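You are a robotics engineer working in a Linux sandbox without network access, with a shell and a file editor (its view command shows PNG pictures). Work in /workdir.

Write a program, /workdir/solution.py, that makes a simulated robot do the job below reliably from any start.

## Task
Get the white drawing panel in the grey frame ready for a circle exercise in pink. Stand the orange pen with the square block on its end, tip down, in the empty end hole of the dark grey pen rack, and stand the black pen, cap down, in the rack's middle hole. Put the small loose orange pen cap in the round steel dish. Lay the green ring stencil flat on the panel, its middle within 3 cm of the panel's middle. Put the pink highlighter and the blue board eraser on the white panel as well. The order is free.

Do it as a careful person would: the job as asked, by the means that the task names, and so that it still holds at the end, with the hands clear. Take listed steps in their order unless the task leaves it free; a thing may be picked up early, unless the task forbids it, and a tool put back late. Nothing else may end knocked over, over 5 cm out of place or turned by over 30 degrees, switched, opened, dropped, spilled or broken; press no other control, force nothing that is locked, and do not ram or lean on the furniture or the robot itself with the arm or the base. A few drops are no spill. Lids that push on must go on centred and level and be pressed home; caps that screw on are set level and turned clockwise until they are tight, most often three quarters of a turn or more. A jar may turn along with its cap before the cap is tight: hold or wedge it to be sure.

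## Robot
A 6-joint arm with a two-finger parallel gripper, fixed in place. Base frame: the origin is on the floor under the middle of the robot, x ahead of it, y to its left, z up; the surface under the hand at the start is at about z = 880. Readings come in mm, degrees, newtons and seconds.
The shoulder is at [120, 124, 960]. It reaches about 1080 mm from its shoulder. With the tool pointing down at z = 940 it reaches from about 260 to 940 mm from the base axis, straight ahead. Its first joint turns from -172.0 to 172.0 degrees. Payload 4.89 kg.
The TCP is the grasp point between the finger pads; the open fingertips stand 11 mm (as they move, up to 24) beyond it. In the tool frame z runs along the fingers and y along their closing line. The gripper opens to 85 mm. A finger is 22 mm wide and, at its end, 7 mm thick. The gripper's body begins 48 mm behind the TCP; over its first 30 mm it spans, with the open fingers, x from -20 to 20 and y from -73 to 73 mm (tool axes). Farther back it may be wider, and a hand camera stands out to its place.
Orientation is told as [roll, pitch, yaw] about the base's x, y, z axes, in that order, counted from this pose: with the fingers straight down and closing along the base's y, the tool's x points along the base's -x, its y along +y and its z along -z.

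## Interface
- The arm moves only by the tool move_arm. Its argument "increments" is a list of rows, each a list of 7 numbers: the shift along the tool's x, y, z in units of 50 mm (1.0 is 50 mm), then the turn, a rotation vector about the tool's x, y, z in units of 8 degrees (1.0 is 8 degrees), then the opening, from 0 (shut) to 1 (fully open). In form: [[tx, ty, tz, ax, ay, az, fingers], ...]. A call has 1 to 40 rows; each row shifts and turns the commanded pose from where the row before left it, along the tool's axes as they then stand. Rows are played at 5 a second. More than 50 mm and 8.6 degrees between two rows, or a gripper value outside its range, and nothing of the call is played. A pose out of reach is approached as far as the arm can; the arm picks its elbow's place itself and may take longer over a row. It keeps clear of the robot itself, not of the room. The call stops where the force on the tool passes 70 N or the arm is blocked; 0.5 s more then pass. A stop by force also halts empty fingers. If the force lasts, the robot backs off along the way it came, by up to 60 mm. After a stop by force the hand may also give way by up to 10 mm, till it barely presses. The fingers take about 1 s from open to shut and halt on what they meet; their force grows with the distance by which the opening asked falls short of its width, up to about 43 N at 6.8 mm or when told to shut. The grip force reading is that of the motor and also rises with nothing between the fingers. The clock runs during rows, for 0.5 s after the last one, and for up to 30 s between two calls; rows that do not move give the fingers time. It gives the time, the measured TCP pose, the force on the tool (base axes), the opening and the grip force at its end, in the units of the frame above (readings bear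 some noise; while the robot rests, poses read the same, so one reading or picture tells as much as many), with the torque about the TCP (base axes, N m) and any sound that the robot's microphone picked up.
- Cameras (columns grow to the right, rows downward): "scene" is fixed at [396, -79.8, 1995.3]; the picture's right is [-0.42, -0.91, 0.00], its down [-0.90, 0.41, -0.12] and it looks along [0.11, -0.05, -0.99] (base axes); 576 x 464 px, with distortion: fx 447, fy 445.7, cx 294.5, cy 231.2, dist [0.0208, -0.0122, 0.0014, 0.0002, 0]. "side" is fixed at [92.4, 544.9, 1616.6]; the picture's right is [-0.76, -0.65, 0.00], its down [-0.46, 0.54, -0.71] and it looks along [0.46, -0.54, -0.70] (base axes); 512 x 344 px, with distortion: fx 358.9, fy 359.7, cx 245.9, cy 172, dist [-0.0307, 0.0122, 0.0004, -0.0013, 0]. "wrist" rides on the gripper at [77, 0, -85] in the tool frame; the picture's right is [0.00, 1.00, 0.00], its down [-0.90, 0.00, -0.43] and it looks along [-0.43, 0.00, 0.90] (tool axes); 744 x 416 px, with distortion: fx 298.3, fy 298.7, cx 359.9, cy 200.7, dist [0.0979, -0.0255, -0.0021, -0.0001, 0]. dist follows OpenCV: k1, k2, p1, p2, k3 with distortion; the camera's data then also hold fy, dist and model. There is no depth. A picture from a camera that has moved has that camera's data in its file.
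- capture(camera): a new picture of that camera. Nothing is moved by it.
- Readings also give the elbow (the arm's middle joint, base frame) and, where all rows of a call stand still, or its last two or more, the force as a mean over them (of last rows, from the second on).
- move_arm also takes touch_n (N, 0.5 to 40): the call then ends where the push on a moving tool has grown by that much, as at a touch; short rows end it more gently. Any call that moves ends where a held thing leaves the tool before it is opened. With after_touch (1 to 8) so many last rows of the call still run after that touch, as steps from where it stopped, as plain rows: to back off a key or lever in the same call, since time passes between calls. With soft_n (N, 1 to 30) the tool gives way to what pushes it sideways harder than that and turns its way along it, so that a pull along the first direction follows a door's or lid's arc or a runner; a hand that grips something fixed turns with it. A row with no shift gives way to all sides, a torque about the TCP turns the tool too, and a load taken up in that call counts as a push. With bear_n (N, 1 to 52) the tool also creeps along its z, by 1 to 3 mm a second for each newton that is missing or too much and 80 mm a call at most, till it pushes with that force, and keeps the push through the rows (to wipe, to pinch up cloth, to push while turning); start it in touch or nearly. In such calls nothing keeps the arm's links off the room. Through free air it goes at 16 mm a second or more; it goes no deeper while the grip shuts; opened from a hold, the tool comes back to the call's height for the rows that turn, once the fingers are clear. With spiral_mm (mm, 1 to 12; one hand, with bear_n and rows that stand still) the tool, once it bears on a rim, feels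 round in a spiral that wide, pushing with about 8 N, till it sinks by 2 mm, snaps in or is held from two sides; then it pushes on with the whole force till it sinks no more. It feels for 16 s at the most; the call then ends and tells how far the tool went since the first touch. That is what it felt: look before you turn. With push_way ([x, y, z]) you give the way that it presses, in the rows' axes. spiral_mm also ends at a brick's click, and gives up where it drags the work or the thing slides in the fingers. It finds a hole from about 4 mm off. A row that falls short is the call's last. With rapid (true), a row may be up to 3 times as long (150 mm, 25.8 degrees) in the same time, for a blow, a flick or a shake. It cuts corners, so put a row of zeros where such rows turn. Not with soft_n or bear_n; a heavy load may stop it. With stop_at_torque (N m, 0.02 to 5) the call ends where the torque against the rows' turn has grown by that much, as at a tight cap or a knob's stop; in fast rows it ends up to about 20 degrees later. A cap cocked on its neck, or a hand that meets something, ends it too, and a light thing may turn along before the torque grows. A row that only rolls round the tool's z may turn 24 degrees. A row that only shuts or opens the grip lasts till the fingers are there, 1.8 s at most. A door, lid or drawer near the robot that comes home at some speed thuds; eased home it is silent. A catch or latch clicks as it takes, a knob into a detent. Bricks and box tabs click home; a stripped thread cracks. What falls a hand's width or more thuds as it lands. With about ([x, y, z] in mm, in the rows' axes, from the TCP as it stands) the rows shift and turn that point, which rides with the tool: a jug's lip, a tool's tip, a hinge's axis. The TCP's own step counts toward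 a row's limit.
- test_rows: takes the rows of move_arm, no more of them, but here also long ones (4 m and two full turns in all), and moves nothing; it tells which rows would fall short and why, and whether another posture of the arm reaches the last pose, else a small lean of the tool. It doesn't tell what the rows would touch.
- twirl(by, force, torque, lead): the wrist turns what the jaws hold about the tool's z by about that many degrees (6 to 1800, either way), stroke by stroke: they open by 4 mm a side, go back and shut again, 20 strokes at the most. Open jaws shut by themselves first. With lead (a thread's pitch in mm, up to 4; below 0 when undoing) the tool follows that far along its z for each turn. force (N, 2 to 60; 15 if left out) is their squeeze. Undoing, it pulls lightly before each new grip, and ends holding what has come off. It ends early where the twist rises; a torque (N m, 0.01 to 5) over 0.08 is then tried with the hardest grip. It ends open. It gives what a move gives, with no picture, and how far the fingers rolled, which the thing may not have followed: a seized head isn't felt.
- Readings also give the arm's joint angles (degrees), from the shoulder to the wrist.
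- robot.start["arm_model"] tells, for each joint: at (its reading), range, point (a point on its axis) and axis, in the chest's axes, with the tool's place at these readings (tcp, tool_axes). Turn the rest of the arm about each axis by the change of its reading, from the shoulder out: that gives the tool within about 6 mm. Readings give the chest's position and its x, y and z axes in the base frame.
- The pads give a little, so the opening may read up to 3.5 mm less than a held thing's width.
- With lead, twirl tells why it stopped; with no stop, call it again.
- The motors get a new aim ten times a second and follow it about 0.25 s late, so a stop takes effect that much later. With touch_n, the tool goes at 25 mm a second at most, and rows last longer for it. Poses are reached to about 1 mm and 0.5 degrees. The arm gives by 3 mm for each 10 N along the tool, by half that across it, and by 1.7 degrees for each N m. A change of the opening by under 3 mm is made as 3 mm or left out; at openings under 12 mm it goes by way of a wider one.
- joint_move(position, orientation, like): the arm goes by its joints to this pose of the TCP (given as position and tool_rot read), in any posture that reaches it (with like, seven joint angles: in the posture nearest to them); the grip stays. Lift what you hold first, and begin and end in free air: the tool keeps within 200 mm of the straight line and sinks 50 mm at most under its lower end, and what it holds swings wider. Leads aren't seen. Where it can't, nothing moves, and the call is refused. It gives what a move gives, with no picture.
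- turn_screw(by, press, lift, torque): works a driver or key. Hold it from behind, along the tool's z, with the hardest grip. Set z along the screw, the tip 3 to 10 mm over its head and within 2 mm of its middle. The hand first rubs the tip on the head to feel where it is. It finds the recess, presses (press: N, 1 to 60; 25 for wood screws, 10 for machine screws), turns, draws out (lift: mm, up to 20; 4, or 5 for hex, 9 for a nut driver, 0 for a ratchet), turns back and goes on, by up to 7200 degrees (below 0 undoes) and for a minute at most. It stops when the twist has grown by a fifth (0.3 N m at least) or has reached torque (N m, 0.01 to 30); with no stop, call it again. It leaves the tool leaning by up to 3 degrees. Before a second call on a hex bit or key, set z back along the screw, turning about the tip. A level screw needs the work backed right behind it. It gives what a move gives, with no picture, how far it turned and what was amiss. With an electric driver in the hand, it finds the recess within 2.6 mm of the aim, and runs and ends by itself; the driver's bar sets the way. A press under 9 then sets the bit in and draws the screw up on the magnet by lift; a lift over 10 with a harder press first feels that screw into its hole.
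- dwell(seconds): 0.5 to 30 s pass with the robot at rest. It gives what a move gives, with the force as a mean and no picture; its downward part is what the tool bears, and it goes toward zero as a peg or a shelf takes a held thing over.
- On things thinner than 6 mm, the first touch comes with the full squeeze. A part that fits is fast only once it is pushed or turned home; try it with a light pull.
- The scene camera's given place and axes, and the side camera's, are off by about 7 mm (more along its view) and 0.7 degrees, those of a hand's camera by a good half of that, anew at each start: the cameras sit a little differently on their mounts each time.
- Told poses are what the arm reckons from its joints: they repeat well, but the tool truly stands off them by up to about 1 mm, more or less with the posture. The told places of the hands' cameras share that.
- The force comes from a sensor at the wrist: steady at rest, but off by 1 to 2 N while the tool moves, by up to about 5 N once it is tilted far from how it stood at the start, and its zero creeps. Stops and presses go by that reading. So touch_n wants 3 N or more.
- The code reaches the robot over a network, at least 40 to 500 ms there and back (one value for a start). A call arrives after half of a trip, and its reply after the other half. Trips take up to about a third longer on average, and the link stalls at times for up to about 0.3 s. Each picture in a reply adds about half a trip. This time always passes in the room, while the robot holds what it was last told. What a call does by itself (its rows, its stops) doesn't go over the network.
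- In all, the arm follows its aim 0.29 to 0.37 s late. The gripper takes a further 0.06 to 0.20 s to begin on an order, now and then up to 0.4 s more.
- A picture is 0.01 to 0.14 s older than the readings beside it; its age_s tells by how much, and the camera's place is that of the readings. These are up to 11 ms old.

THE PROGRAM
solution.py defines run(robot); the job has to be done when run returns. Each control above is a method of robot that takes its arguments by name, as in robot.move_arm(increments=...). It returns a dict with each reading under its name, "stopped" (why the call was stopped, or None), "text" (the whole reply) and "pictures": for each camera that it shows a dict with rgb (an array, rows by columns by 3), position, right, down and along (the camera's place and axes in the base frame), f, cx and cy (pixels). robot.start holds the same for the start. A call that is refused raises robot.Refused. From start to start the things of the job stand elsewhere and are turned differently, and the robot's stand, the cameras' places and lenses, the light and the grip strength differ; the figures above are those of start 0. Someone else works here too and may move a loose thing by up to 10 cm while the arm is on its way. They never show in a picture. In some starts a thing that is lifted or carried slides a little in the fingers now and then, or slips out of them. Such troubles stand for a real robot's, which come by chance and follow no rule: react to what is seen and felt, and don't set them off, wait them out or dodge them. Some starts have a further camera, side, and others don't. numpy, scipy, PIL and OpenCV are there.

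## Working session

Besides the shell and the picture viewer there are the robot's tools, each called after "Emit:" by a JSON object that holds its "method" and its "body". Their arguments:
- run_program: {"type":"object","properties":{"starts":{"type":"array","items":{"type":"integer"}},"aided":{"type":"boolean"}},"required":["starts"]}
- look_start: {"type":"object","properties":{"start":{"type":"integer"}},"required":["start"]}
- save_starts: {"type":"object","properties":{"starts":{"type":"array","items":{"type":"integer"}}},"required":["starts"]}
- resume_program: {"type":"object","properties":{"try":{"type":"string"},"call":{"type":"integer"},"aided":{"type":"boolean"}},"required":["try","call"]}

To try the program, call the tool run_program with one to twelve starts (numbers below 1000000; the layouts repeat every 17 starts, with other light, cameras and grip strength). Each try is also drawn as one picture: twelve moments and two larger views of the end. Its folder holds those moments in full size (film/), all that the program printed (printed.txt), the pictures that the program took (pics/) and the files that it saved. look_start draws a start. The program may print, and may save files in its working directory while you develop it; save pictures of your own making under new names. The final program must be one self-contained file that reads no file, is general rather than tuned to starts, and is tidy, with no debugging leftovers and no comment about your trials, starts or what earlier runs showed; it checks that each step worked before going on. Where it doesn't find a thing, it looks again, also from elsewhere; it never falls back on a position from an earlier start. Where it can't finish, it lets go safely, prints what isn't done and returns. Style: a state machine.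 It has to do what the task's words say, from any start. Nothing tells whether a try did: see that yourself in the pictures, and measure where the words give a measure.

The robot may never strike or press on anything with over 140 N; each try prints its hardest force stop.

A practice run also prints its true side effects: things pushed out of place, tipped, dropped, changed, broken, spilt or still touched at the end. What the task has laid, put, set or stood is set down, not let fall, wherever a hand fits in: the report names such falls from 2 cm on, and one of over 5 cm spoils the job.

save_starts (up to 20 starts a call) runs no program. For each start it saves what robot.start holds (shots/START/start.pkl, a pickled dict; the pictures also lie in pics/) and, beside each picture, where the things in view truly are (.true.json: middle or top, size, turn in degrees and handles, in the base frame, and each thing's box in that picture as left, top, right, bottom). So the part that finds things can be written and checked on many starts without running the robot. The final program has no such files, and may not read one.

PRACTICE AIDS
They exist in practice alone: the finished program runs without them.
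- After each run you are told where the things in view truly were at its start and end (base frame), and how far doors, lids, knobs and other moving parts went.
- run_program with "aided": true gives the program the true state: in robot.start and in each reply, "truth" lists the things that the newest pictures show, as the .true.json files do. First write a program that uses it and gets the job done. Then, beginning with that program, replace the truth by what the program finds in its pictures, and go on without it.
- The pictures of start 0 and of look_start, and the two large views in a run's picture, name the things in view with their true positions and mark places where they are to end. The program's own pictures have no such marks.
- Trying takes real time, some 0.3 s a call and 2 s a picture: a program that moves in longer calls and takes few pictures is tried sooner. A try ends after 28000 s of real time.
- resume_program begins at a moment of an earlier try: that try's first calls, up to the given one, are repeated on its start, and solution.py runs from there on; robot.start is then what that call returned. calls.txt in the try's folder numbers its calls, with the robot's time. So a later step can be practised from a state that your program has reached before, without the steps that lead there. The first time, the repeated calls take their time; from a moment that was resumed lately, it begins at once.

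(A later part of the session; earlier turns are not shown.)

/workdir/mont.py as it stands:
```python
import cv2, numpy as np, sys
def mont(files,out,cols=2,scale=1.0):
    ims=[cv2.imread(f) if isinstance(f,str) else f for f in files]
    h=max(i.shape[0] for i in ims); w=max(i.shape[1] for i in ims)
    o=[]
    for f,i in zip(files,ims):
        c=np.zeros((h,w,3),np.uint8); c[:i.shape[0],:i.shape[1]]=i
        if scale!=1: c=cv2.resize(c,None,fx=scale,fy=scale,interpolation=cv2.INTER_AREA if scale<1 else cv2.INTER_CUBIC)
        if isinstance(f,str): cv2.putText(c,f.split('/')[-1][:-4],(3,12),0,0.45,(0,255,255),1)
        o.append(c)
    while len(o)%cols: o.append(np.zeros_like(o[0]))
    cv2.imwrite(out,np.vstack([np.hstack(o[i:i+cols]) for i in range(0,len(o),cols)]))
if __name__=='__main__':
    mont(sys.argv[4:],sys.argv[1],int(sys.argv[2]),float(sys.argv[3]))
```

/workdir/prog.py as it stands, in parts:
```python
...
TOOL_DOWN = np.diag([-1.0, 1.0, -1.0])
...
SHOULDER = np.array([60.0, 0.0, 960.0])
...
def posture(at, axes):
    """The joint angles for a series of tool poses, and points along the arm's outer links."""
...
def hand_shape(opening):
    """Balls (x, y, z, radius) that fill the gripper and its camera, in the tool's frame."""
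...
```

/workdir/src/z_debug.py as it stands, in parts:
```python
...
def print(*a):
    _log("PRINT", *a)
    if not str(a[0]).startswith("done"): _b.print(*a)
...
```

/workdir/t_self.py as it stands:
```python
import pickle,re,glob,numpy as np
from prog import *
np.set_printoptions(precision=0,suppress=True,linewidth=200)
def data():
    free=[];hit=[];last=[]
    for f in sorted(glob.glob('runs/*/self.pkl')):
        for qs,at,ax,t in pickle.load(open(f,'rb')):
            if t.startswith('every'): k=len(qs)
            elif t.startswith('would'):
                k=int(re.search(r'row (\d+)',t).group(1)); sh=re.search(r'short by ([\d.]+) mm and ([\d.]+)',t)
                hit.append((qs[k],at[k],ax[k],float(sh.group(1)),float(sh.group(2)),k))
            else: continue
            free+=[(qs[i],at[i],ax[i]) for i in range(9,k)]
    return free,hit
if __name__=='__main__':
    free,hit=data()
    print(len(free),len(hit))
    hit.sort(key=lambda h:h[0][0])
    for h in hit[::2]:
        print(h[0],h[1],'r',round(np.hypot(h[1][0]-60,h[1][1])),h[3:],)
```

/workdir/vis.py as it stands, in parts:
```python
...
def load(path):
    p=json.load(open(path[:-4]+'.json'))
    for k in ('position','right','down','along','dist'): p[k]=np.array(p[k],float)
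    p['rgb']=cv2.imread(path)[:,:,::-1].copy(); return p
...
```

```bash
cd /workdir && export OMP_NUM_THREADS=1 OPENBLAS_NUM_THREADS=1; cat > t_self2.py <<'E'
from t_self import *
free,hit=data()
def arr(L): return [np.array([h[i] for h in L]) for i in range(3)]
F=arr(free[::3]);H=arr(hit)
extra=[([522.3,-43.8,1021.4],[0.3,-75.6,-64.4]),([286.0,66.5,1077.0],[0,-25.2,7.6]),([287.5,57.8,1077.4],[0,-25.1,5.6])]
Eat=np.array([e[0] for e in extra]);Eax=np.array([Rotation.from_euler('xyz',e[1],degrees=True).as_matrix()@TOOL_DOWN for e in extra])
E=[posture(Eat,Eax)[0],Eat,Eax];print(E[0])
def frames(q):
    s,l,b=np.radians(q[:,:3].T)
    ahead=np.column_stack([np.cos(s),np.sin(s),0*s]);side=np.cross(Z,ahead)
    el=425*(np.sin(l)[:,None]*ahead+np.cos(l)[:,None]*Z)
    end=el+392*(np.sin(l+b)[:,None]*ahead+np.cos(l+b)[:,None]*Z)
    return side,el+SHOULDER,end+SHOULDER
def seg(p,a,b):
    d=(b-a)[:,None];t=np.clip(np.sum((p-a[:,None])*d,-1)/np.sum(d*d,-1),0,1)
    return np.linalg.norm(p-a[:,None]-t[...,None]*d,axis=-1)
hs=hand_shape(85)
def hand(D):
    q,at,ax=D;side,el,end=frames(q)
    balls=np.einsum('nij,kj->nki',ax,hs[:,:3])+at[:,None]
    S=np.tile(SHOULDER,(len(q),1))
    out={}
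    for n,(a,b) in dict(upper=(S+138*side,el+138*side),fore=(el+7*side,end+7*side),base=(S-80*Z,S+10*Z),sh=(S,S+138*side)).items():
        out[n]=(seg(balls,a,b)-hs[:,3]).min(1)
    links=posture(at,ax)[1][:,:6]
    out['wrist-upper']=seg(links,S+138*side,el+138*side).min(1)
    return out
hf,hh,he=hand(F),hand(H),hand(E)
for n in hf: print(n,'free min',np.sort(hf[n])[:5],'hit',np.sort(hh[n])[:14],'extra',he[n])
for mx in range(-140,-39,20):
  for my in range(-160,-79,20):
    def md(D):
        side,el,end=frames(D[0]);S=np.tile(SHOULDER,(len(side),1))
        t=np.linspace(0,1,12)[None,:,None]
        r={}
        for n,(a,b) in dict(upper=(S+138*side,el+138*side),fore=(el+7*side,end+7*side),elb=(el+7*side,el+138*side)).items():
            p=a[:,None]+t*(b-a)[:,None]; r[n]=np.hypot(p[...,0]-mx,p[...,1]-my).min(1)
        return r
    f,h=md(F),md(H)
    ex=np.zeros(len(H[0]),bool)
    for n in f: ex|=h[n]<f[n].min()+10
    print(mx,my,{n:round(f[n].min()) for n in f},ex.sum(),len(ex))
E
python t_self2.py
```

```text
[[  5.  21. 135. 209. 155.  33.]
 [-61. -76. 133.  66.  67. -67.]
 [-67. -77. 132.  63.  66. -70.]]
upper free min [67. 69. 71. 72. 73.] hit [34. 47. 48. 49. 56. 62. 62. 63. 63. 67. 68. 71. 72. 72.] extra [275. 135. 134.]
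fore free min [53. 60. 61. 65. 65.] hit [68. 70. 70. 79. 85. 88. 88. 89. 91. 92. 92. 96. 96. 99.] extra [ 65. 129. 129.]
base free min [ 95. 124. 127. 129. 136.] hit [108. 109. 126. 132. 140. 148. 148. 148. 150. 150. 153. 153. 153. 156.] extra [364. 169. 169.]
sh free min [72. 73. 73. 79. 81.] hit [49. 59. 61. 63. 63. 66. 71. 72. 72. 75. 75. 75. 75. 77.] extra [354. 137. 138.]
wrist-upper free min [136. 137. 140. 143. 145.] hit [121. 131. 174. 176. 203. 207. 212. 213. 230. 232. 234. 237. 238. 239.] extra [272. 277. 282.]
-140 -160 {'upper': 98, 'fore': 61, 'elb': 61} 16 198
-140 -140 {'upper': 79, 'fore': 41, 'elb': 41} 16 198
-140 -120 {'upper': 62, 'fore': 21, 'elb': 21} 14 198
-140 -100 {'upper': 46, 'fore': 2, 'elb': 2} 12 198
-140 -80 {'upper': 34, 'fore': 2, 'elb': 2} 14 198
-120 -160 {'upper': 89, 'fore': 64, 'elb': 64} 16 198
-120 -140 {'upper': 71, 'fore': 46, 'elb': 46} 18 198
-120 -120 {'upper': 54, 'fore': 30, 'elb': 30} 17 198
-120 -100 {'upper': 35, 'fore': 13, 'elb': 13} 15 198
-120 -80 {'upper': 18, 'fore': 2, 'elb': 3} 14 198
-100 -160 {'upper': 83, 'fore': 68, 'elb': 68} 21 198
-100 -140 {'upper': 64, 'fore': 49, 'elb': 49} 15 198
-100 -120 {'upper': 45, 'fore': 29, 'elb': 29} 14 198
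-100 -100 {'upper': 27, 'fore': 10, 'elb': 10} 14 198
-100 -80 {'upper': 14, 'fore': 6, 'elb': 3} 16 198
-80 -160 {'upper': 82, 'fore': 65, 'elb': 72} 72 198
-80 -140 {'upper': 62, 'fore': 53, 'elb': 53} 26 198
-80 -120 {'upper': 42, 'fore': 34, 'elb': 34} 21 198
-80 -100 {'upper': 22, 'fore': 19, 'elb': 19} 21 198
-80 -80 {'upper': 5, 'fore': 4, 'elb': 4} 22 198
-60 -160 {'upper': 85, 'fore': 47, 'elb': 64} 69 198
-60 -140 {'upper': 66, 'fore': 56, 'elb': 54} 76 198
-60 -120 {'upper': 48, 'fore': 41, 'elb': 35} 41 198
-60 -100 {'upper': 33, 'fore': 22, 'elb': 17} 36 198
-60 -80 {'upper': 18, 'fore': 7, 'elb': 0} 32 198
-40 -160 {'upper': 93, 'fore': 32, 'elb': 48} 56 198
-40 -140 {'upper': 76, 'fore': 37, 'elb': 47} 75 198
-40 -120 {'upper': 61, 'fore': 36, 'elb': 29} 50 198
-40 -100 {'upper': 46, 'fore': 17, 'elb': 10} 36 198
-40 -80 {'upper': 36, 'fore': 1, 'elb': 1} 22 198
```

```bash
cd /workdir && export OMP_NUM_THREADS=1 OPENBLAS_NUM_THREADS=1; cat > t_self3.py <<'E'
from t_self import *
import matplotlib
E
python -c "import matplotlib" ; cat > t_self3.py <<'E'
from t_self import *
free,hit=data()
def arr(L): return [np.array([h[i] for h in L]) for i in range(3)]
F=arr(free);H=arr(hit)
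def frames(q):
    s,l,b=np.radians(q[:,:3].T)
    ahead=np.column_stack([np.cos(s),np.sin(s),0*s]);side=np.cross(Z,ahead)
    el=425*(np.sin(l)[:,None]*ahead+np.cos(l)[:,None]*Z)
    end=el+392*(np.sin(l+b)[:,None]*ahead+np.cos(l+b)[:,None]*Z)
    return side,el+SHOULDER,end+SHOULDER
# picture: swing vs lean, coloured; and swing vs end height
im=np.full((900,1500,3),255,np.uint8)
for D,c,r in((F,(0,170,0),1),(H,(0,0,255),3)):
    side,el,end=frames(D[0])
    for q,e in zip(D[0],end):
        cv2.circle(im,(int((q[0]+160)*5),int(440-(q[1]+90)*2.4)),r,c,-1)
        cv2.circle(im,(int((q[0]+160)*5),int(890-(e[2]-1000)*0.6)),r,c,-1)
for s in range(-160,120,20): cv2.putText(im,str(s),((s+160)*5,452),0,0.45,(0,0,0))
for l in range(-80,90,20): cv2.putText(im,str(l),(0,int(440-(l+90)*2.4)),0,0.45,(0,0,0))
for z in range(1000,1701,100): cv2.putText(im,str(z),(0,int(890-(z-1000)*.6)),0,0.45,(0,0,0))
cv2.imwrite('v/self.png',im)
E
python t_self3.py; python mont.py v/m2.png 3 1.0 shots/101/pics/000_scene.png shots/11/pics/000_scene.png shots/16/pics/000_scene.png $(ls shots/*/pics/000_side.png | head -3)
```

```text
Traceback (most recent call last):
  File "<string>", line 1, in <module>
    import matplotlib
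ModuleNotFoundError: No module named 'matplotlib'
```

View /workdir/v/self.png

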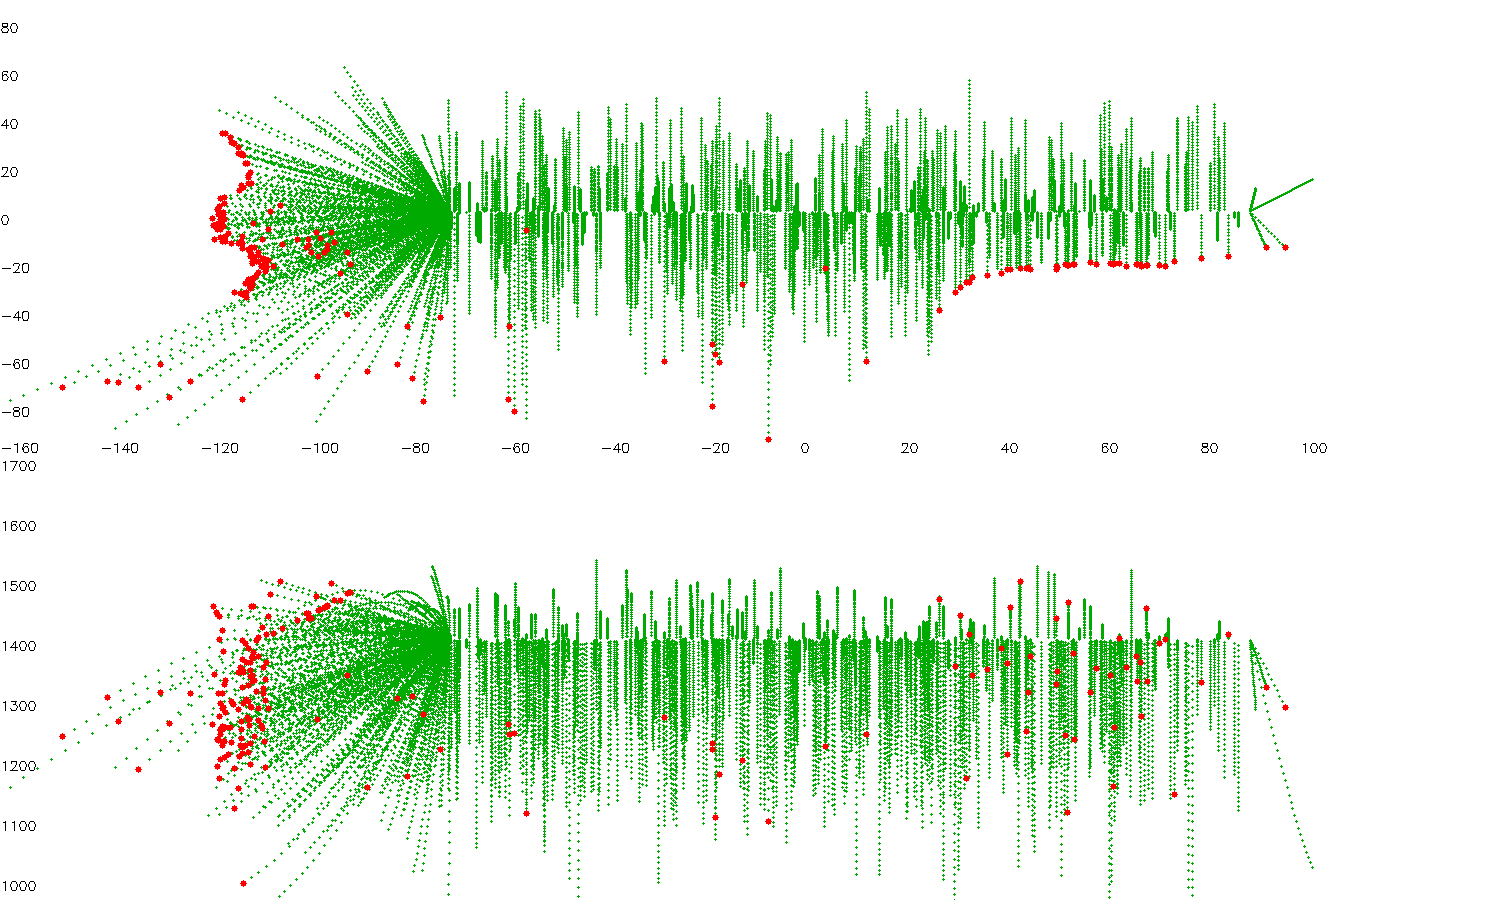

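View /workdir/v/m2.png

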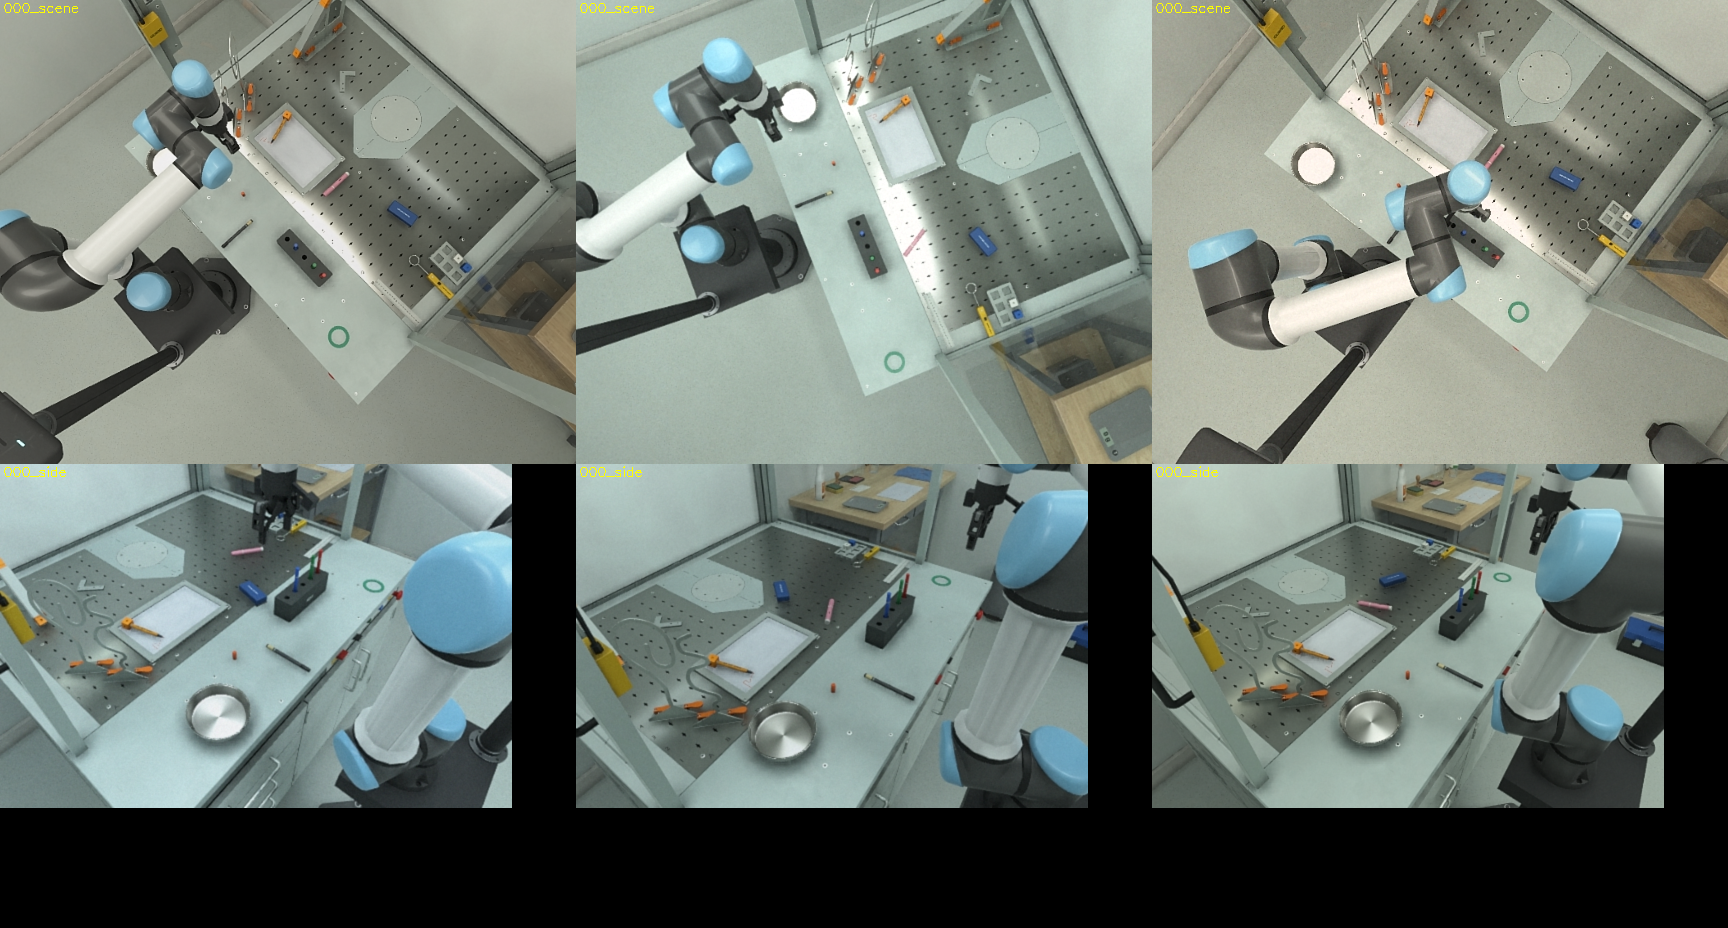

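```bash
cd /workdir && export OMP_NUM_THREADS=1 OPENBLAS_NUM_THREADS=1; cat > t_self4.py <<'E'
exec(open('t_self2.py').read().split("hf,hh,he")[0])
def rule(D):
    q=D[0];side,el,end=frames(q)
    a=q[:,0]-np.interp(end[:,2],[1380,1470],[-104,-86])
    b=q[:,1]-np.interp(q[:,0],[18,26,40,80,100],[-55,-26,-16,-11,-5])
    return np.minimum(a,b)
hh,hf=hand(H),hand(F)
r=rule(H)
print('hit rule margins near 0:',np.sort(r)[-40:])
for i in np.flatnonzero(r>-3): print(H[0][i],H[1][i],round(r[i]),{n:round(hh[n][i]) for n in hh})
print(rule(E),hand(E))
import pickle,glob
J=np.array([pickle.load(open(f,'rb'))['joint angles'] for f in glob.glob('shots/*/start.pkl')]);P=np.array([pickle.load(open(f,'rb'))['position'] for f in glob.glob('shots/*/start.pkl')])
o=np.argsort(J[:,0]);print(np.column_stack([J[o][:,[0,1,3]],P[o],np.hypot(P[o,0]-60,P[o,1])])[[0,1,2,3,4,5,6,-4,-3,-2,-1]]);print(P[:,2].min(),P[:,2].max(),np.hypot(P[:,0]-60,P[:,1]).min(),np.hypot(P[:,0]-60,P[:,1]).max())
E
python t_self4.py
```

```text
[[  5.  21. 135. 209. 155.  33.]
 [-61. -76. 133.  66.  67. -67.]
 [-67. -77. 132.  63.  66. -70.]]
hit rule margins near 0: [-3. -3. -3. -3. -3. -3. -3. -3. -3. -3. -3. -3. -3. -3. -3. -3. -3. -3. -3. -3. -3. -3. -3. -3. -3. -3. -2. -2. -2. -2. -2.  0.  5. 12. 12. 13. 16. 30. 36. 49.]
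[-107.  -15.  130.  127.   82.   23.] [ 108. -423.  992.] -3 {'upper': 287, 'fore': 122, 'base': 332, 'sh': 288, 'wrist-upper': 269}
[-107.  -20.  111.   69.   88.  158.] [ 122. -280. 1088.] -3 {'upper': 257, 'fore': 119, 'base': 290, 'sh': 261, 'wrist-upper': 343}
[ -58.  -43.  135.   66.   76. -157.] [ 272.   25. 1005.] 12 {'upper': 72, 'fore': 125, 'base': 156, 'sh': 72, 'wrist-upper': 269}
[ -72.  -39.  137.   75.   82. -126.] [256. -62. 974.] 16 {'upper': 77, 'fore': 122, 'base': 150, 'sh': 77, 'wrist-upper': 252}
[  46.  -18.  113.   92.   90. -131.] [ 203.  340. 1081.] -3 {'upper': 322, 'fore': 118, 'base': 336, 'sh': 321, 'wrist-upper': 332}
[-91. -38. 119.  91. 149.  69.] [ -15. -248. 1250.] 13 {'upper': 319, 'fore': 68, 'base': 313, 'sh': 317, 'wrist-upper': 317}
[-78. -43. 145.  90.  82. -83.] [ 254. -103.  933.] 12 {'upper': 85, 'fore': 122, 'base': 140, 'sh': 85, 'wrist-upper': 207}
[ 58. -16. 112.  91.  95. 116.] [ 150.  358. 1080.] -3 {'upper': 320, 'fore': 115, 'base': 344, 'sh': 323, 'wrist-upper': 335}
[ -17.  -55.  157.   46.   22. -132.] [179. 338. 987.] 0 {'upper': 63, 'fore': 143, 'base': 148, 'sh': 63, 'wrist-upper': 121}
[-107.  -15.  113.   92.   96. -162.] [  62. -367. 1065.] -3 {'upper': 349, 'fore': 115, 'base': 345, 'sh': 342, 'wrist-upper': 333}
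[ 93. -10. 106.  39. 136. 150.] [  87.  233. 1161.] -3 {'upper': 255, 'fore': 88, 'base': 263, 'sh': 270, 'wrist-upper': 364}
[-107.  -18.  105.   84.   82. -117.] [ 120. -379. 1133.] -3 {'upper': 332, 'fore': 122, 'base': 368, 'sh': 341, 'wrist-upper': 350}
[ 54. -17. 144. 109. 124. 143.] [190. 175. 906.] -3 {'upper': 187, 'fore': 99, 'base': 176, 'sh': 172, 'wrist-upper': 203}
[ -17.  -50.  140.   77.   76. -135.] [223. 149. 982.] 5 {'upper': 75, 'fore': 125, 'base': 153, 'sh': 75, 'wrist-upper': 238}
[  13.  -57.  137.   71.   74. -140.] [ 103.  217. 1014.] -2 {'upper': 75, 'fore': 126, 'base': 160, 'sh': 75, 'wrist-upper': 254}
[  53.  -17.  123.   94.   96. -154.] [ 153.  305. 1001.] -2 {'upper': 281, 'fore': 115, 'base': 280, 'sh': 273, 'wrist-upper': 303}
[ -27.  -57.  133.   63.   73. -140.] [ 214.  150. 1039.] -2 {'upper': 80, 'fore': 126, 'base': 169, 'sh': 80, 'wrist-upper': 277}
[  5. -19. 127. 115. 147.  60.] [ 415.  -37. 1120.] 36 {'upper': 320, 'fore': 70, 'base': 311, 'sh': 311, 'wrist-upper': 284}
[-106.  -15.  115.  116.   98.    8.] [  33. -448. 1100.] -2 {'upper': 344, 'fore': 114, 'base': 375, 'sh': 361, 'wrist-upper': 325}
[ 55. -17. 103.  81.  98. 134.] [ 180.  341. 1146.] -3 {'upper': 343, 'fore': 114, 'base': 370, 'sh': 353, 'wrist-upper': 354}
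[-16. -58. 147.  61.  48.  33.] [174. 275. 986.] -3 {'upper': 77, 'fore': 136, 'base': 195, 'sh': 77, 'wrist-upper': 212}
[ -11.  -25.  134.   68.   82. -168.] [199. 144. 969.] 30 {'upper': 84, 'fore': 122, 'base': 148, 'sh': 83, 'wrist-upper': 268}
[ 35. -22. 112.  81.  94.   4.] [ 238.  263. 1104.] -2 {'upper': 274, 'fore': 116, 'base': 318, 'sh': 307, 'wrist-upper': 339}
[-55.  -3. 134. 162. 147.  44.] [ 251. -391. 1068.] 49 {'upper': 335, 'fore': 70, 'base': 354, 'sh': 353, 'wrist-upper': 257}
[ 55. -17. 124. 109. 111. 104.] [ 227.  320. 1028.] -3 {'upper': 309, 'fore': 107, 'base': 307, 'sh': 302, 'wrist-upper': 295}
[ 76. -21. -22.] {'upper': array([275., 135., 134.]), 'fore': array([ 65., 129., 129.]), 'base': array([364., 169., 169.]), 'sh': array([354., 137., 138.]), 'wrist-upper': array([272., 277., 282.])}
[[-114.    9.   68.  -46. -559. 1223.  569.]
 [-114.   -4.   81.    2. -468. 1232.  472.]
 [-113.    4.   81.  -24. -533. 1173.  540.]
 [-112.   -3.   80.   13. -474. 1236.  476.]
 [-112.   -5.   90.   17. -474. 1171.  476.]
 [-108.    6.   81.   20. -549. 1164.  551.]
 [-107.   -1.   86.   48. -501. 1176.  501.]
 [  14.  -11.   86.  416.  228. 1238.  423.]
 [  14.  -22.   93.  329.  207. 1241.  339.]
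 [  19.    5.   80.  514.  296. 1179.  542.]
 [  20.  -11.   88.  392.  267. 1220.  426.]]
1136.5 1242.6 336.9818541108705 568.5736012162366
```

```bash
cd /workdir && sed -n 112,300p runs/010_start3/log.txt | cut -c1-230
```

```text
FIND orange pen
    mv t=110.8 n=12 [648.6, 140.4, 1077.4] [-0.1, -25.4, 13.5] F[-1.2, -0.1, 0.5] o=85.1/85 g=0.0  
   PIC 14 wrist t=110.8
     search orange pen r=224 1.4s [(0.73, [757.0, 168.0, 896.0], 17)] true-est [ 2.  -0.8 -2.1]
APPROACH orange pen
    mv t=115.8 n=13 [391.6, -192.8, 1077.1] [0.0, -25.6, -29.9] F[0.4, -0.2, 0.6] o=85.1/85 g=0.0  
   PIC 15 wrist t=115.8
     search rack r=224 0.7s [(0.68, [489.0, -249.0, 882.0], 91)] true-est [ 0.8 -1.4 32.2]
     search highlighter r=130 0.6s [(0.76, [661.0, -237.0, 890.0], 176), (0.76, [661.0, -237.0, 890.0], 176), (0.76, [661.0, -237.0, 890.0], 176)] true-est [-1.2 -1.9 -2.3]
   plan 0.3s (array([810.4, 184.2, 918.4]), array([   0.,    0., -100.]), 7.5, 'goal', array([450. ,  77.3, 891.1]), 12)
    mv t=121.7 n=17 [811.2, 183.6, 1023.7] [0.1, -0.1, 16.7] F[-0.5, -0.3, 0.4] o=85.1/85 g=0.0  
   PIC 16 wrist t=121.7
     search orange pen r=130 1.0s [(0.87, [760.0, 169.0, 896.0], 17), (0.55, [728.0, 159.0, 896.0], 17)] true-est [-1.1 -1.8 -2.1]
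   plan 0.3s (array([813.5, 184.9, 918.4]), array([   0.,    0., -100.]), 7.5, 'goal', array([450. ,  77.3, 891.1]), 12)
GRASP orange pen
    mv t=125.3 n=3 [811.2, 183.6, 1023.7] [0.1, -0.1, 16.7] F[-0.7, -0.1, 0.4] o=42.5/42 g=0.1  
    mv t=127.0 n=5 [813.8, 184.2, 954.3] [0.1, -0.1, 16.7] F[-0.8, -0.1, 0.9] o=42.5/42 g=0.0  
    mv t=130.4 n=14 touch [813.2, 184.8, 918.7] [0.1, -0.1, 16.7] F[-0.5, 0.5, 0.5] o=42.5/42 g=0.0  
    mv t=132.1 n=3 [813.2, 184.9, 918.9] [0.1, -0.1, 16.7] F[-0.2, 0.5, 0.9] o=24.9/0 g=23.2  
CARRY orange pen
    mv t=135.4 n=13 [505.5, 86.8, 953.3] [-0.3, 0.0, 11.6] F[-0.8, -0.2, 0.4] o=24.9/0 g=22.3  
SET_DOWN orange pen
    mv t=138.8 n=17 touch [506.0, 86.0, 914.8] [-0.3, 0.3, 11.6] F[-0.6, -0.1, 1.3] o=24.9/0 g=23.5 stopped in row 14: the force on the tool changed by as much as was asked; the commanded pose now lies on the row's line, as far al
RELEASE orange pen
    mv t=140.5 n=3 [504.9, 86.3, 914.8] [-0.3, 0.3, 11.6] F[-0.1, 0.0, 0.3] o=37.2/37 g=0.0  
    mv t=142.4 n=6 [504.0, 86.8, 1009.6] [-0.3, 0.3, 11.6] F[0.0, -0.4, 0.3] o=37.2/37 g=0.1  
    mv t=144.3 n=3 [504.0, 86.8, 1009.6] [-0.3, 0.3, 11.6] F[-0.6, -0.3, 0.5] o=85.1/85 g=0.0  
FIND orange pen
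    mv t=146.6 n=8 [341.2, 54.0, 1077.2] [0.1, -25.8, 10.6] F[-0.4, 0.6, -0.1] o=85.1/85 g=0.3  
   PIC 17 wrist t=146.6
     search orange pen r=224 1.1s [(0.75, [449.0, 75.0, 891.0], 11), (0.75, [449.0, 75.0, 891.0], 11)] true-est [ 1.4 -1.4 -2.1]
     search highlighter r=130 0.6s [(0.59, [645.0, -230.0, 890.0], 177), (0.59, [645.0, -230.0, 890.0], 177), (0.56, [677.0, -231.0, 890.0], 177)] true-est [14.6 -9.2 -2.3]
     search cap r=130 0.7s [(0.92, [465.0, 424.0, 909.0], 0), (0.92, [465.0, 424.0, 909.0], 0), (0.63, [481.0, 452.0, 901.0], 61)] true-est [-2.1 -1.4 -2.3]
APPROACH orange pen
    mv t=151.8 n=9 [391.3, -193.0, 1076.9] [-0.1, -25.5, -29.8] F[0.6, 1.7, 0.7] o=85.1/85 g=0.1  
   PIC 18 wrist t=151.8
     search rack r=224 0.6s [(0.68, [489.0, -249.0, 882.0], 91)] true-est [ 0.6 -1.2 32.2]
   plan 2.0s (array([516.4,  89.2, 908.6]), array([-69.3, -14.1, -70.7]), 2.0, 'goal', array([ 488.5, -164.9,  956.3]), 31)
    mv t=159.2 n=19 [589.5, 103.5, 983.6] [0.3, 44.9, 11.4] F[-0.1, -0.2, 0.4] o=85.1/85 g=0.0  
   PIC 19 wrist t=159.2
     search orange pen r=130 1.3s [(0.82, [452.0, 76.0, 891.0], 11), (0.82, [452.0, 76.0, 891.0], 11)] true-est [-2.  -2.3 -2.1]
   plan 2.3s (array([519.9,  89.6, 908.6]), array([-69.4, -13.7, -70.7]), 2.0, 'goal', array([ 488.5, -164.9,  956.3]), 31)
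GRASP orange pen
    mv t=165.2 n=3 [589.6, 103.4, 983.7] [0.3, 44.9, 11.4] F[-0.2, -0.6, 0.6] o=42.0/42 g=0.1  
    mv t=167.1 n=6 [520.2, 89.7, 944.1] [-0.3, 45.3, 11.0] F[0.6, -0.4, 0.4] o=42.0/42 g=0.0  
    mv t=170.8 n=17 touch [520.7, 89.3, 903.1] [-0.2, 45.3, 11.1] F[0.2, -0.2, 1.3] o=42.0/42 g=0.2 stopped in row 16: the force on the tool changed by as much as was asked; the commanded pose now lies on the row's line, as far al
    mv t=172.3 n=4 [520.5, 89.5, 906.1] [-0.3, 45.3, 11.0] F[0.2, 0.0, 0.6] o=42.0/42 g=0.1  
    mv t=174.2 n=3 [520.5, 89.5, 906.1] [-0.3, 45.3, 11.0] F[0.5, 0.1, 0.7] o=24.9/0 g=23.2  
CARRY orange pen
    mv t=181.3 n=32 [475.8, -165.2, 1130.6] [0.0, -40.9, 0.5] F[-0.8, 0.7, 0.8] o=24.9/0 g=23.0  
INSERT orange pen
    mv t=182.8 n=4 [475.8, -165.2, 1130.6] [0.0, -40.9, 0.5] F[-0.7, 0.6, 0.3] o=24.9/0 g=22.3  
   PIC 20 wrist t=182.8
      fit 0.87
   held: tip moved (world) [ 2.8  0.4 -3. ] turn [ 0.  -0.3 -0. ] fit [67.4 77.4] true-est [-2.7 -1.3 -0.4] 0.6s
    mv t=185.0 n=4 [472.6, -164.7, 1106.1] [0.0, -40.9, 0.5] F[-0.6, 0.8, 0.6] o=24.9/0 g=22.9  
   PIC 21 wrist t=185.0
   hole [ 490.3 -163.9  949.8] (array([1.8, 1. , 0. ]), np.float64(1.24))
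    mv t=186.8 n=4 [475.0, -164.8, 1105.5] [0.0, -40.9, 0.5] F[-0.5, -0.6, 0.7] o=24.9/0 g=22.9  
    mv t=192.6 n=28 touch [475.6, -164.9, 1027.9] [0.0, -40.9, 0.5] F[-0.4, 0.0, 2.1] o=24.9/0 g=22.9 stopped in row 26: the force on the tool changed by as much as was asked; the commanded pose now lies on the row's line, as far 
RELEASE orange pen
    mv t=194.3 n=3 [475.6, -164.9, 1027.9] [0.0, -40.9, 0.5] F[-0.3, 0.1, 1.2] o=37.2/37 g=0.2  
    mv t=196.2 n=6 [413.8, -165.6, 1099.5] [0.0, -40.9, 0.5] F[-0.7, 0.7, 0.0] o=37.2/37 g=0.1  
    mv t=198.2 n=3 [413.8, -165.6, 1099.4] [0.0, -40.9, 0.5] F[-0.6, 0.4, -0.3] o=85.1/85 g=0.1  
FIND orange pen
    mv t=200.7 n=9 [337.1, -176.2, 1022.8] [0.3, -75.3, 3.8] F[-1.7, 0.4, 1.4] o=85.1/85 g=0.1  
   PIC 22 wrist t=200.7
      fit 0.85
   standing [-3.   3.7 99.9]
CHOOSE orange pen
FIND eraser
    mv t=206.8 n=21 [707.8, -162.2, 1077.7] [-0.2, -25.3, -14.1] F[-0.4, 0.0, 1.0] o=85.1/85 g=0.1  
   PIC 23 wrist t=206.8
     search eraser r=224 0.8s [(0.92, [820.0, -194.0, 896.0], 134), (0.92, [820.0, -194.0, 896.0], 134), (0.92, [820.0, -194.0, 896.0], 134)] true-est [ 1.6 -1.9 -1.8]
APPROACH eraser
   plan 0.3s (array([ 820.4, -194.1,  908.8]), array([   0.,    0., -100.]), 5.0, 'goal', array([750.3, 166.3, 900.8]), 15)
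    mv t=211.2 n=12 [820.7, -193.8, 1014.0] [0.2, -0.2, -46.1] F[-0.7, 0.1, 0.4] o=85.1/85 g=0.1  
   PIC 24 wrist t=211.2
     search eraser r=130 0.5s [(0.94, [822.0, -195.0, 896.0], 133), (0.94, [822.0, -195.0, 896.0], 133), (0.94, [822.0, -195.0, 896.0], 133)] true-est [-0.1 -1.3 -1.8]
   plan 0.2s (array([ 822.1, -194.7,  908.8]), array([   0.,    0., -100.]), 5.0, 'goal', array([750.3, 166.3, 900.8]), 15)
GRASP eraser
    mv t=214.0 n=3 [820.7, -193.8, 1014.0] [0.2, -0.2, -46.1] F[-0.8, -0.1, 0.6] o=66.0/66 g=0.0  
    mv t=215.7 n=5 [821.7, -194.5, 944.5] [0.1, 0.2, -46.6] F[-0.4, -0.3, 0.6] o=66.4/66 g=0.1  
    mv t=219.3 n=14 touch [822.1, -194.7, 909.9] [0.1, 0.2, -46.6] F[-0.7, -0.3, 0.2] o=66.0/66 g=0.1  
    mv t=221.2 n=3 [822.1, -194.8, 910.1] [0.1, 0.2, -46.9] F[-0.1, 0.1, 3.5] o=44.0/0 g=22.7  
CARRY eraser
    mv t=224.7 n=16 [753.4, 158.0, 943.3] [-0.2, 0.0, -1.8] F[-0.1, -0.5, 0.8] o=0.0/0 g=18.4 stopped in row 14: the held thing left the tool; the commanded pose is now the measured one 
PRINT eraser, carry: stopped in row 14: the held thing left the tool; the commanded pose is now the measured one
RECOVER eraser
    mv t=225.8 n=2 [753.5, 157.8, 943.3] [0.0, 0.1, -1.9] F[-0.4, -1.2, 0.8] o=0.0/0 g=17.9  
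    mv t=227.5 n=3 [753.5, 157.8, 943.3] [-0.1, 0.1, -1.9] F[-0.1, -1.0, 1.0] o=24.0/24 g=0.1  
    mv t=229.3 n=6 [753.7, 157.9, 1038.3] [0.0, 0.1, -1.9] F[-0.2, -0.2, 0.1] o=24.0/24 g=0.0  
    mv t=231.6 n=3 [753.7, 157.9, 1038.3] [0.0, 0.1, -1.9] F[-0.3, -0.3, 0.5] o=85.1/85 g=0.0  
FIND eraser
    mv t=234.1 n=9 [643.8, 132.4, 1077.9] [-0.1, -25.6, 12.8] F[-0.6, -0.3, 0.8] o=85.1/85 g=0.0  
   PIC 25 wrist t=234.1
     search eraser r=224 0.9s [(0.92, [775.0, 47.0, 901.0], 159), (0.92, [775.0, 47.0, 901.0], 159), (0.92, [775.0, 47.0, 901.0], 159)] true-est [ 3.2 -3.7 -1.8]
    mv t=237.0 n=6 [662.3, 38.6, 1096.4] [-0.1, -25.1, 4.0] F[-0.2, -0.1, 0.5] o=85.1/85 g=0.1  
   PIC 26 wrist t=237.0
     search eraser r=224 0.8s [(0.93, [776.0, 45.0, 901.0], 160), (0.93, [776.0, 45.0, 901.0], 159), (0.93, [776.0, 45.0, 901.0], 159)] true-est [ 1.6 -2.2 -1.8]
APPROACH eraser
   plan 0.3s (array([776.4,  45.2, 913.8]), array([   0.,    0., -100.]), 5.0, 'goal', array([750.3, 166.3, 900.8]), 8)
    mv t=241.2 n=11 [776.8, 45.2, 1019.3] [0.1, -0.2, -20.6] F[-0.2, -0.6, 0.6] o=85.1/85 g=0.1  
   PIC 27 wrist t=241.2
     search eraser r=130 0.7s [(0.93, [778.0, 45.0, 901.0], 159), (0.93, [778.0, 45.0, 901.0], 159), (0.93, [778.0, 45.0, 901.0], 159)] true-est [-0.1 -1.5 -1.8]
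   plan 0.3s (array([778.1,  44.5, 913.8]), array([   0.,    0., -100.]), 5.0, 'goal', array([750.3, 166.3, 900.8]), 8)
GRASP eraser
    mv t=243.9 n=3 [776.8, 45.2, 1019.3] [0.1, -0.2, -20.6] F[-0.2, -1.0, 0.7] o=66.4/66 g=0.1  
    mv t=245.6 n=5 [778.4, 44.7, 949.5] [0.0, 0.1, -21.0] F[0.1, 0.2, 0.7] o=66.4/66 g=0.0  
    mv t=249.1 n=14 touch [778.4, 44.7, 914.1] [0.0, 0.1, -21.0] F[0.1, -0.1, 0.5] o=66.4/66 g=0.0  
    mv t=251.0 n=3 [778.4, 44.7, 914.3] [0.0, 0.1, -21.0] F[0.0, -0.1, 0.6] o=44.0/0 g=22.7  
CARRY eraser
    mv t=253.5 n=9 [750.2, 166.6, 944.7] [0.2, -0.2, -0.3] F[-0.3, -0.1, -0.2] o=44.0/0 g=22.2  
SET_DOWN eraser
    mv t=256.5 n=15 touch [750.5, 166.4, 914.6] [0.1, -0.1, -0.3] F[-0.8, -0.1, 1.5] o=44.0/0 g=22.8 stopped in row 12: the force on the tool changed by as much as was asked; the commanded pose now lies on the row's line, as far a
RELEASE eraser
    mv t=257.9 n=3 [750.4, 166.4, 914.6] [0.1, -0.1, -0.3] F[-0.5, 0.1, 1.0] o=56.1/56 g=0.1  
    mv t=259.9 n=6 [749.9, 166.4, 1009.6] [0.1, -0.1, -0.3] F[-0.3, 0.6, -0.3] o=56.1/56 g=0.1  
    mv t=261.7 n=3 [749.9, 166.4, 1009.5] [0.1, -0.1, -0.3] F[0.1, 0.5, 0.2] o=85.1/85 g=0.2  
FIND eraser
    mv t=264.2 n=9 [640.9, 140.0, 1077.9] [-0.4, -25.4, 13.7] F[-0.9, 0.2, -0.3] o=85.1/85 g=0.1  
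   PIC 28 wrist t=264.2
     search eraser r=224 0.8s [(0.96, [749.0, 167.0, 901.0], 0), (0.96, [749.0, 167.0, 901.0], 0), (0.96, [749.0, 167.0, 901.0], 0)] true-est [ 0.7 -1.2 -1.8]
CHOOSE eraser
FIND highlighter
    mv t=268.4 n=12 [557.2, -196.8, 1076.1] [0.3, -25.4, -21.3] F[-0.7, 0.4, 0.1] o=85.1/85 g=0.0  
   PIC 29 wrist t=268.4
     search highlighter r=224 0.9s [(0.89, [656.0, -236.0, 890.0], 177), (0.89, [656.0, -236.0, 890.0], 177), (0.89, [656.0, -236.0, 890.0], 177)] true-est [ 4.2 -2.7 -2.3]
APPROACH highlighter
   plan 0.2s (array([ 655.8, -236.3,  907.7]), array([   0.,    0., -100.]), 1.5, 'goal', array([749.6, -13.7, 895.3]), 11)
    mv t=272.6 n=10 [655.0, -236.8, 1012.1] [0.2, -0.2, -3.6] F[-0.7, 0.5, 0.4] o=85.1/85 g=0.1  
   PIC 30 wrist t=272.6
     search highlighter r=130 0.7s [(0.89, [658.0, -237.0, 890.0], 177), (0.89, [658.0, -237.0, 890.0], 177), (0.89, [658.0, -237.0, 890.0], 177)] true-est [ 2.5 -1.9 -2.3]
   plan 0.3s (array([ 657.5, -237.1,  907.7]), array([   0.,    0., -100.]), 1.5, 'goal', array([749.6, -13.7, 895.3]), 11)
GRASP highlighter
    mv t=275.5 n=3 [655.0, -236.7, 1012.3] [-0.2, 0.0, -3.6] F[-0.8, 0.1, 0.2] o=36.1/36 g=0.2  
    mv t=277.2 n=5 [657.8, -237.2, 943.8] [-0.2, 0.0, -3.6] F[-0.7, -0.5, 0.8] o=36.1/36 g=0.2  
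    mv t=280.9 n=17 touch [657.7, -237.7, 902.0] [-0.1, 0.0, -3.6] F[0.2, -0.1, 0.8] o=36.1/36 g=0.1 stopped in row 15: the force on the tool changed by as much as was asked; the commanded pose now lies on the row's line, as far a
    mv t=282.4 n=4 [657.6, -237.5, 904.9] [-0.2, 0.0, -3.6] F[-0.4, 0.2, -0.1] o=36.1/36 g=0.0  
    mv t=284.2 n=3 [657.7, -237.5, 904.8] [0.0, 0.4, -3.6] F[-0.7, -0.2, 0.0] o=15.6/0 g=22.7  
CARRY highlighter
    mv t=287.3 n=12 [748.9, -12.9, 943.2] [0.1, 0.5, -0.1] F[-0.5, -0.8, 0.6] o=15.6/0 g=22.5  
SET_DOWN highlighter
    mv t=290.5 n=15 touch [749.1, -13.1, 909.8] [0.1, 0.5, -0.1] F[-0.3, -0.5, 0.9] o=15.6/0 g=23.6 stopped in row 13: the force on the tool changed by as much as was asked; the commanded pose now lies on the row's line, as far al
RELEASE highlighter
    mv t=292.2 n=3 [749.0, -13.0, 909.8] [-0.1, 0.1, -0.1] F[-0.4, -0.5, 0.2] o=27.5/28 g=0.2  
    mv t=294.1 n=6 [748.8, -12.7, 1004.5] [-0.1, 0.1, -0.1] F[0.7, -0.1, 0.8] o=27.5/28 g=0.1  
    mv t=296.2 n=3 [748.8, -12.7, 1004.5] [-0.1, 0.1, -0.1] F[0.8, -0.2, 0.6] o=85.1/85 g=0.1  
FIND highlighter
    mv t=298.3 n=7 [635.5, -11.6, 1077.8] [-0.3, -25.5, -0.6] F[-0.5, -0.2, 0.6] o=85.1/85 g=0.2  
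   PIC 31 wrist t=298.3
     search highlighter r=224 0.8s [(0.92, [748.0, -12.0, 895.0], 0), (0.92, [748.0, -12.0, 895.0], 0), (0.92, [748.0, -12.0, 895.0], 0)] true-est [ 2.8 -2.2 -2.3]
CHOOSE highlighter
FIND ring
    mv t=303.1 n=15 [330.7, -408.6, 1074.7] [0.1, -25.7, -56.5] F[0.4, 1.2, 1.2] o=85.1/85 g=0.1  
   PIC 32 wrist t=303.1
     search ring r=224 0.4s [(0.98, [395.0, -510.0, 883.0], 0)] true-est [-0.  -2.2 -1.8]
APPROACH ring
   plan 1.3s (array([ 395. , -509.8,  897.6]), array([   0.,    0., -100.]), 0.0, 'goal', array([750. ,  76.3, 887.8]), 27)
    mv t=307.2 n=7 [395.0, -509.8, 1001.6] [0.0, 0.2, -56.7] F[-0.9, -0.2, 0.7] o=85.1/85 g=0.0  
   PIC 33 wrist t=307.2
     search ring r=130 0.2s [(0.98, [396.0, -511.0, 883.0], 0)] true-est [-0.7 -1.2 -1.8]
   plan 1.3s (array([ 395.7, -510.8,  897.6]), array([   0.,    0., -100.]), 0.0, 'goal', array([750. ,  76.3, 887.8]), 27)
GRASP ring
    mv t=310.2 n=3 [395.0, -509.8, 1001.6] [0.0, 0.1, -56.6] F[-0.9, -0.5, 0.9] o=82.5/82 g=0.1  
    mv t=311.9 n=5 [395.7, -510.5, 934.3] [0.0, 0.1, -56.7] F[-0.5, -0.7, 1.0] o=82.5/82 g=0.0  
    mv t=315.6 n=17 touch [395.6, -510.3, 891.2] [0.1, 0.1, -56.6] F[0.1, -0.1, 0.7] o=82.5/82 g=0.1 stopped in row 16: the force on the tool changed by as much as was asked; the commanded pose now lies on the row's line, as far a
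    mv t=317.3 n=3 [395.9, -510.7, 894.8] [0.1, 0.0, -56.6] F[-0.9, 1.3, 9.1] o=71.9/68 g=17.6  
CARRY ring
    mv t=322.1 n=28 [548.6, 16.3, 913.9] [-0.3, 0.2, -13.1] F[0.0, -0.2, 0.2] o=68.4/68 g=0.1 stopped in row 21: the held thing left the tool; the commanded pose is now the measured one 
PRINT ring, carry: stopped in row 21: the held thing left the tool; the commanded pose is now the measured one
RECOVER ring
    mv t=323.1 n=2 [548.5, 16.2, 914.0] [-0.3, 0.1, -13.1] F[-0.8, 0.0, 0.7] o=68.4/68 g=0.1  
    mv t=324.8 n=3 [548.5, 16.2, 914.0] [-0.3, 0.1, -13.1] F[-0.8, 0.4, 0.3] o=80.3/80 g=0.0  
    mv t=326.7 n=6 [548.5, 16.3, 1009.5] [-0.3, 0.1, -13.1] F[-0.4, 0.6, 0.8] o=80.3/80 g=0.1  
    mv t=328.2 n=3 [548.5, 16.3, 1009.5] [-0.3, 0.2, -13.1] F[-0.4, 0.3, 0.7] o=85.1/85 g=0.0  
FIND ring
    mv t=330.7 n=9 [435.9, 12.7, 1077.0] [0.0, -25.6, 1.7] F[-0.1, 0.8, -0.1] o=85.1/85 g=0.1  
   PIC 34 wrist t=330.7
     search ring r=224 0.3s [(0.7, [480.0, -10.0, 883.0], 0)] true-est [-4.3 -1.9  4.2]
    mv t=332.8 n=5 [368.0, -8.3, 1078.8] [0.2, -25.6, -1.2] F[-0.2, 0.3, 0.4] o=85.1/85 g=0.0  
   PIC 35 wrist t=332.8
     search ring r=224 0.3s [(0.57, [482.0, -10.0, 883.0], 0)] true-est [-5.8 -2.   4.2]
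    mv t=336.4 n=12 [367.4, -120.8, 1055.4] [0.0, -45.0, 36.9] F[-1.8, 0.1, -0.1] o=85.1/85 g=0.0  
   PIC 36 wrist t=336.4
     search ring r=266 0.3s [] 
    mv t=341.1 n=18 [394.4, -132.5, 1240.1] [0.2, -0.3, -21.2] F[-0.7, -0.1, 0.1] o=85.1/85 g=0.1  
    mv t=343.4 n=8 [271.9, -289.3, 1241.1] [-0.2, -0.1, -53.9] F[0.3, 0.2, 0.9] o=85.1/85 g=0.1  
    mv t=344.7 n=8 [188.8, -319.8, 1240.5] [-0.1, 0.0, -68.1] F[0.4, -0.1, 0.3] o=85.1/85 g=0.0  
```

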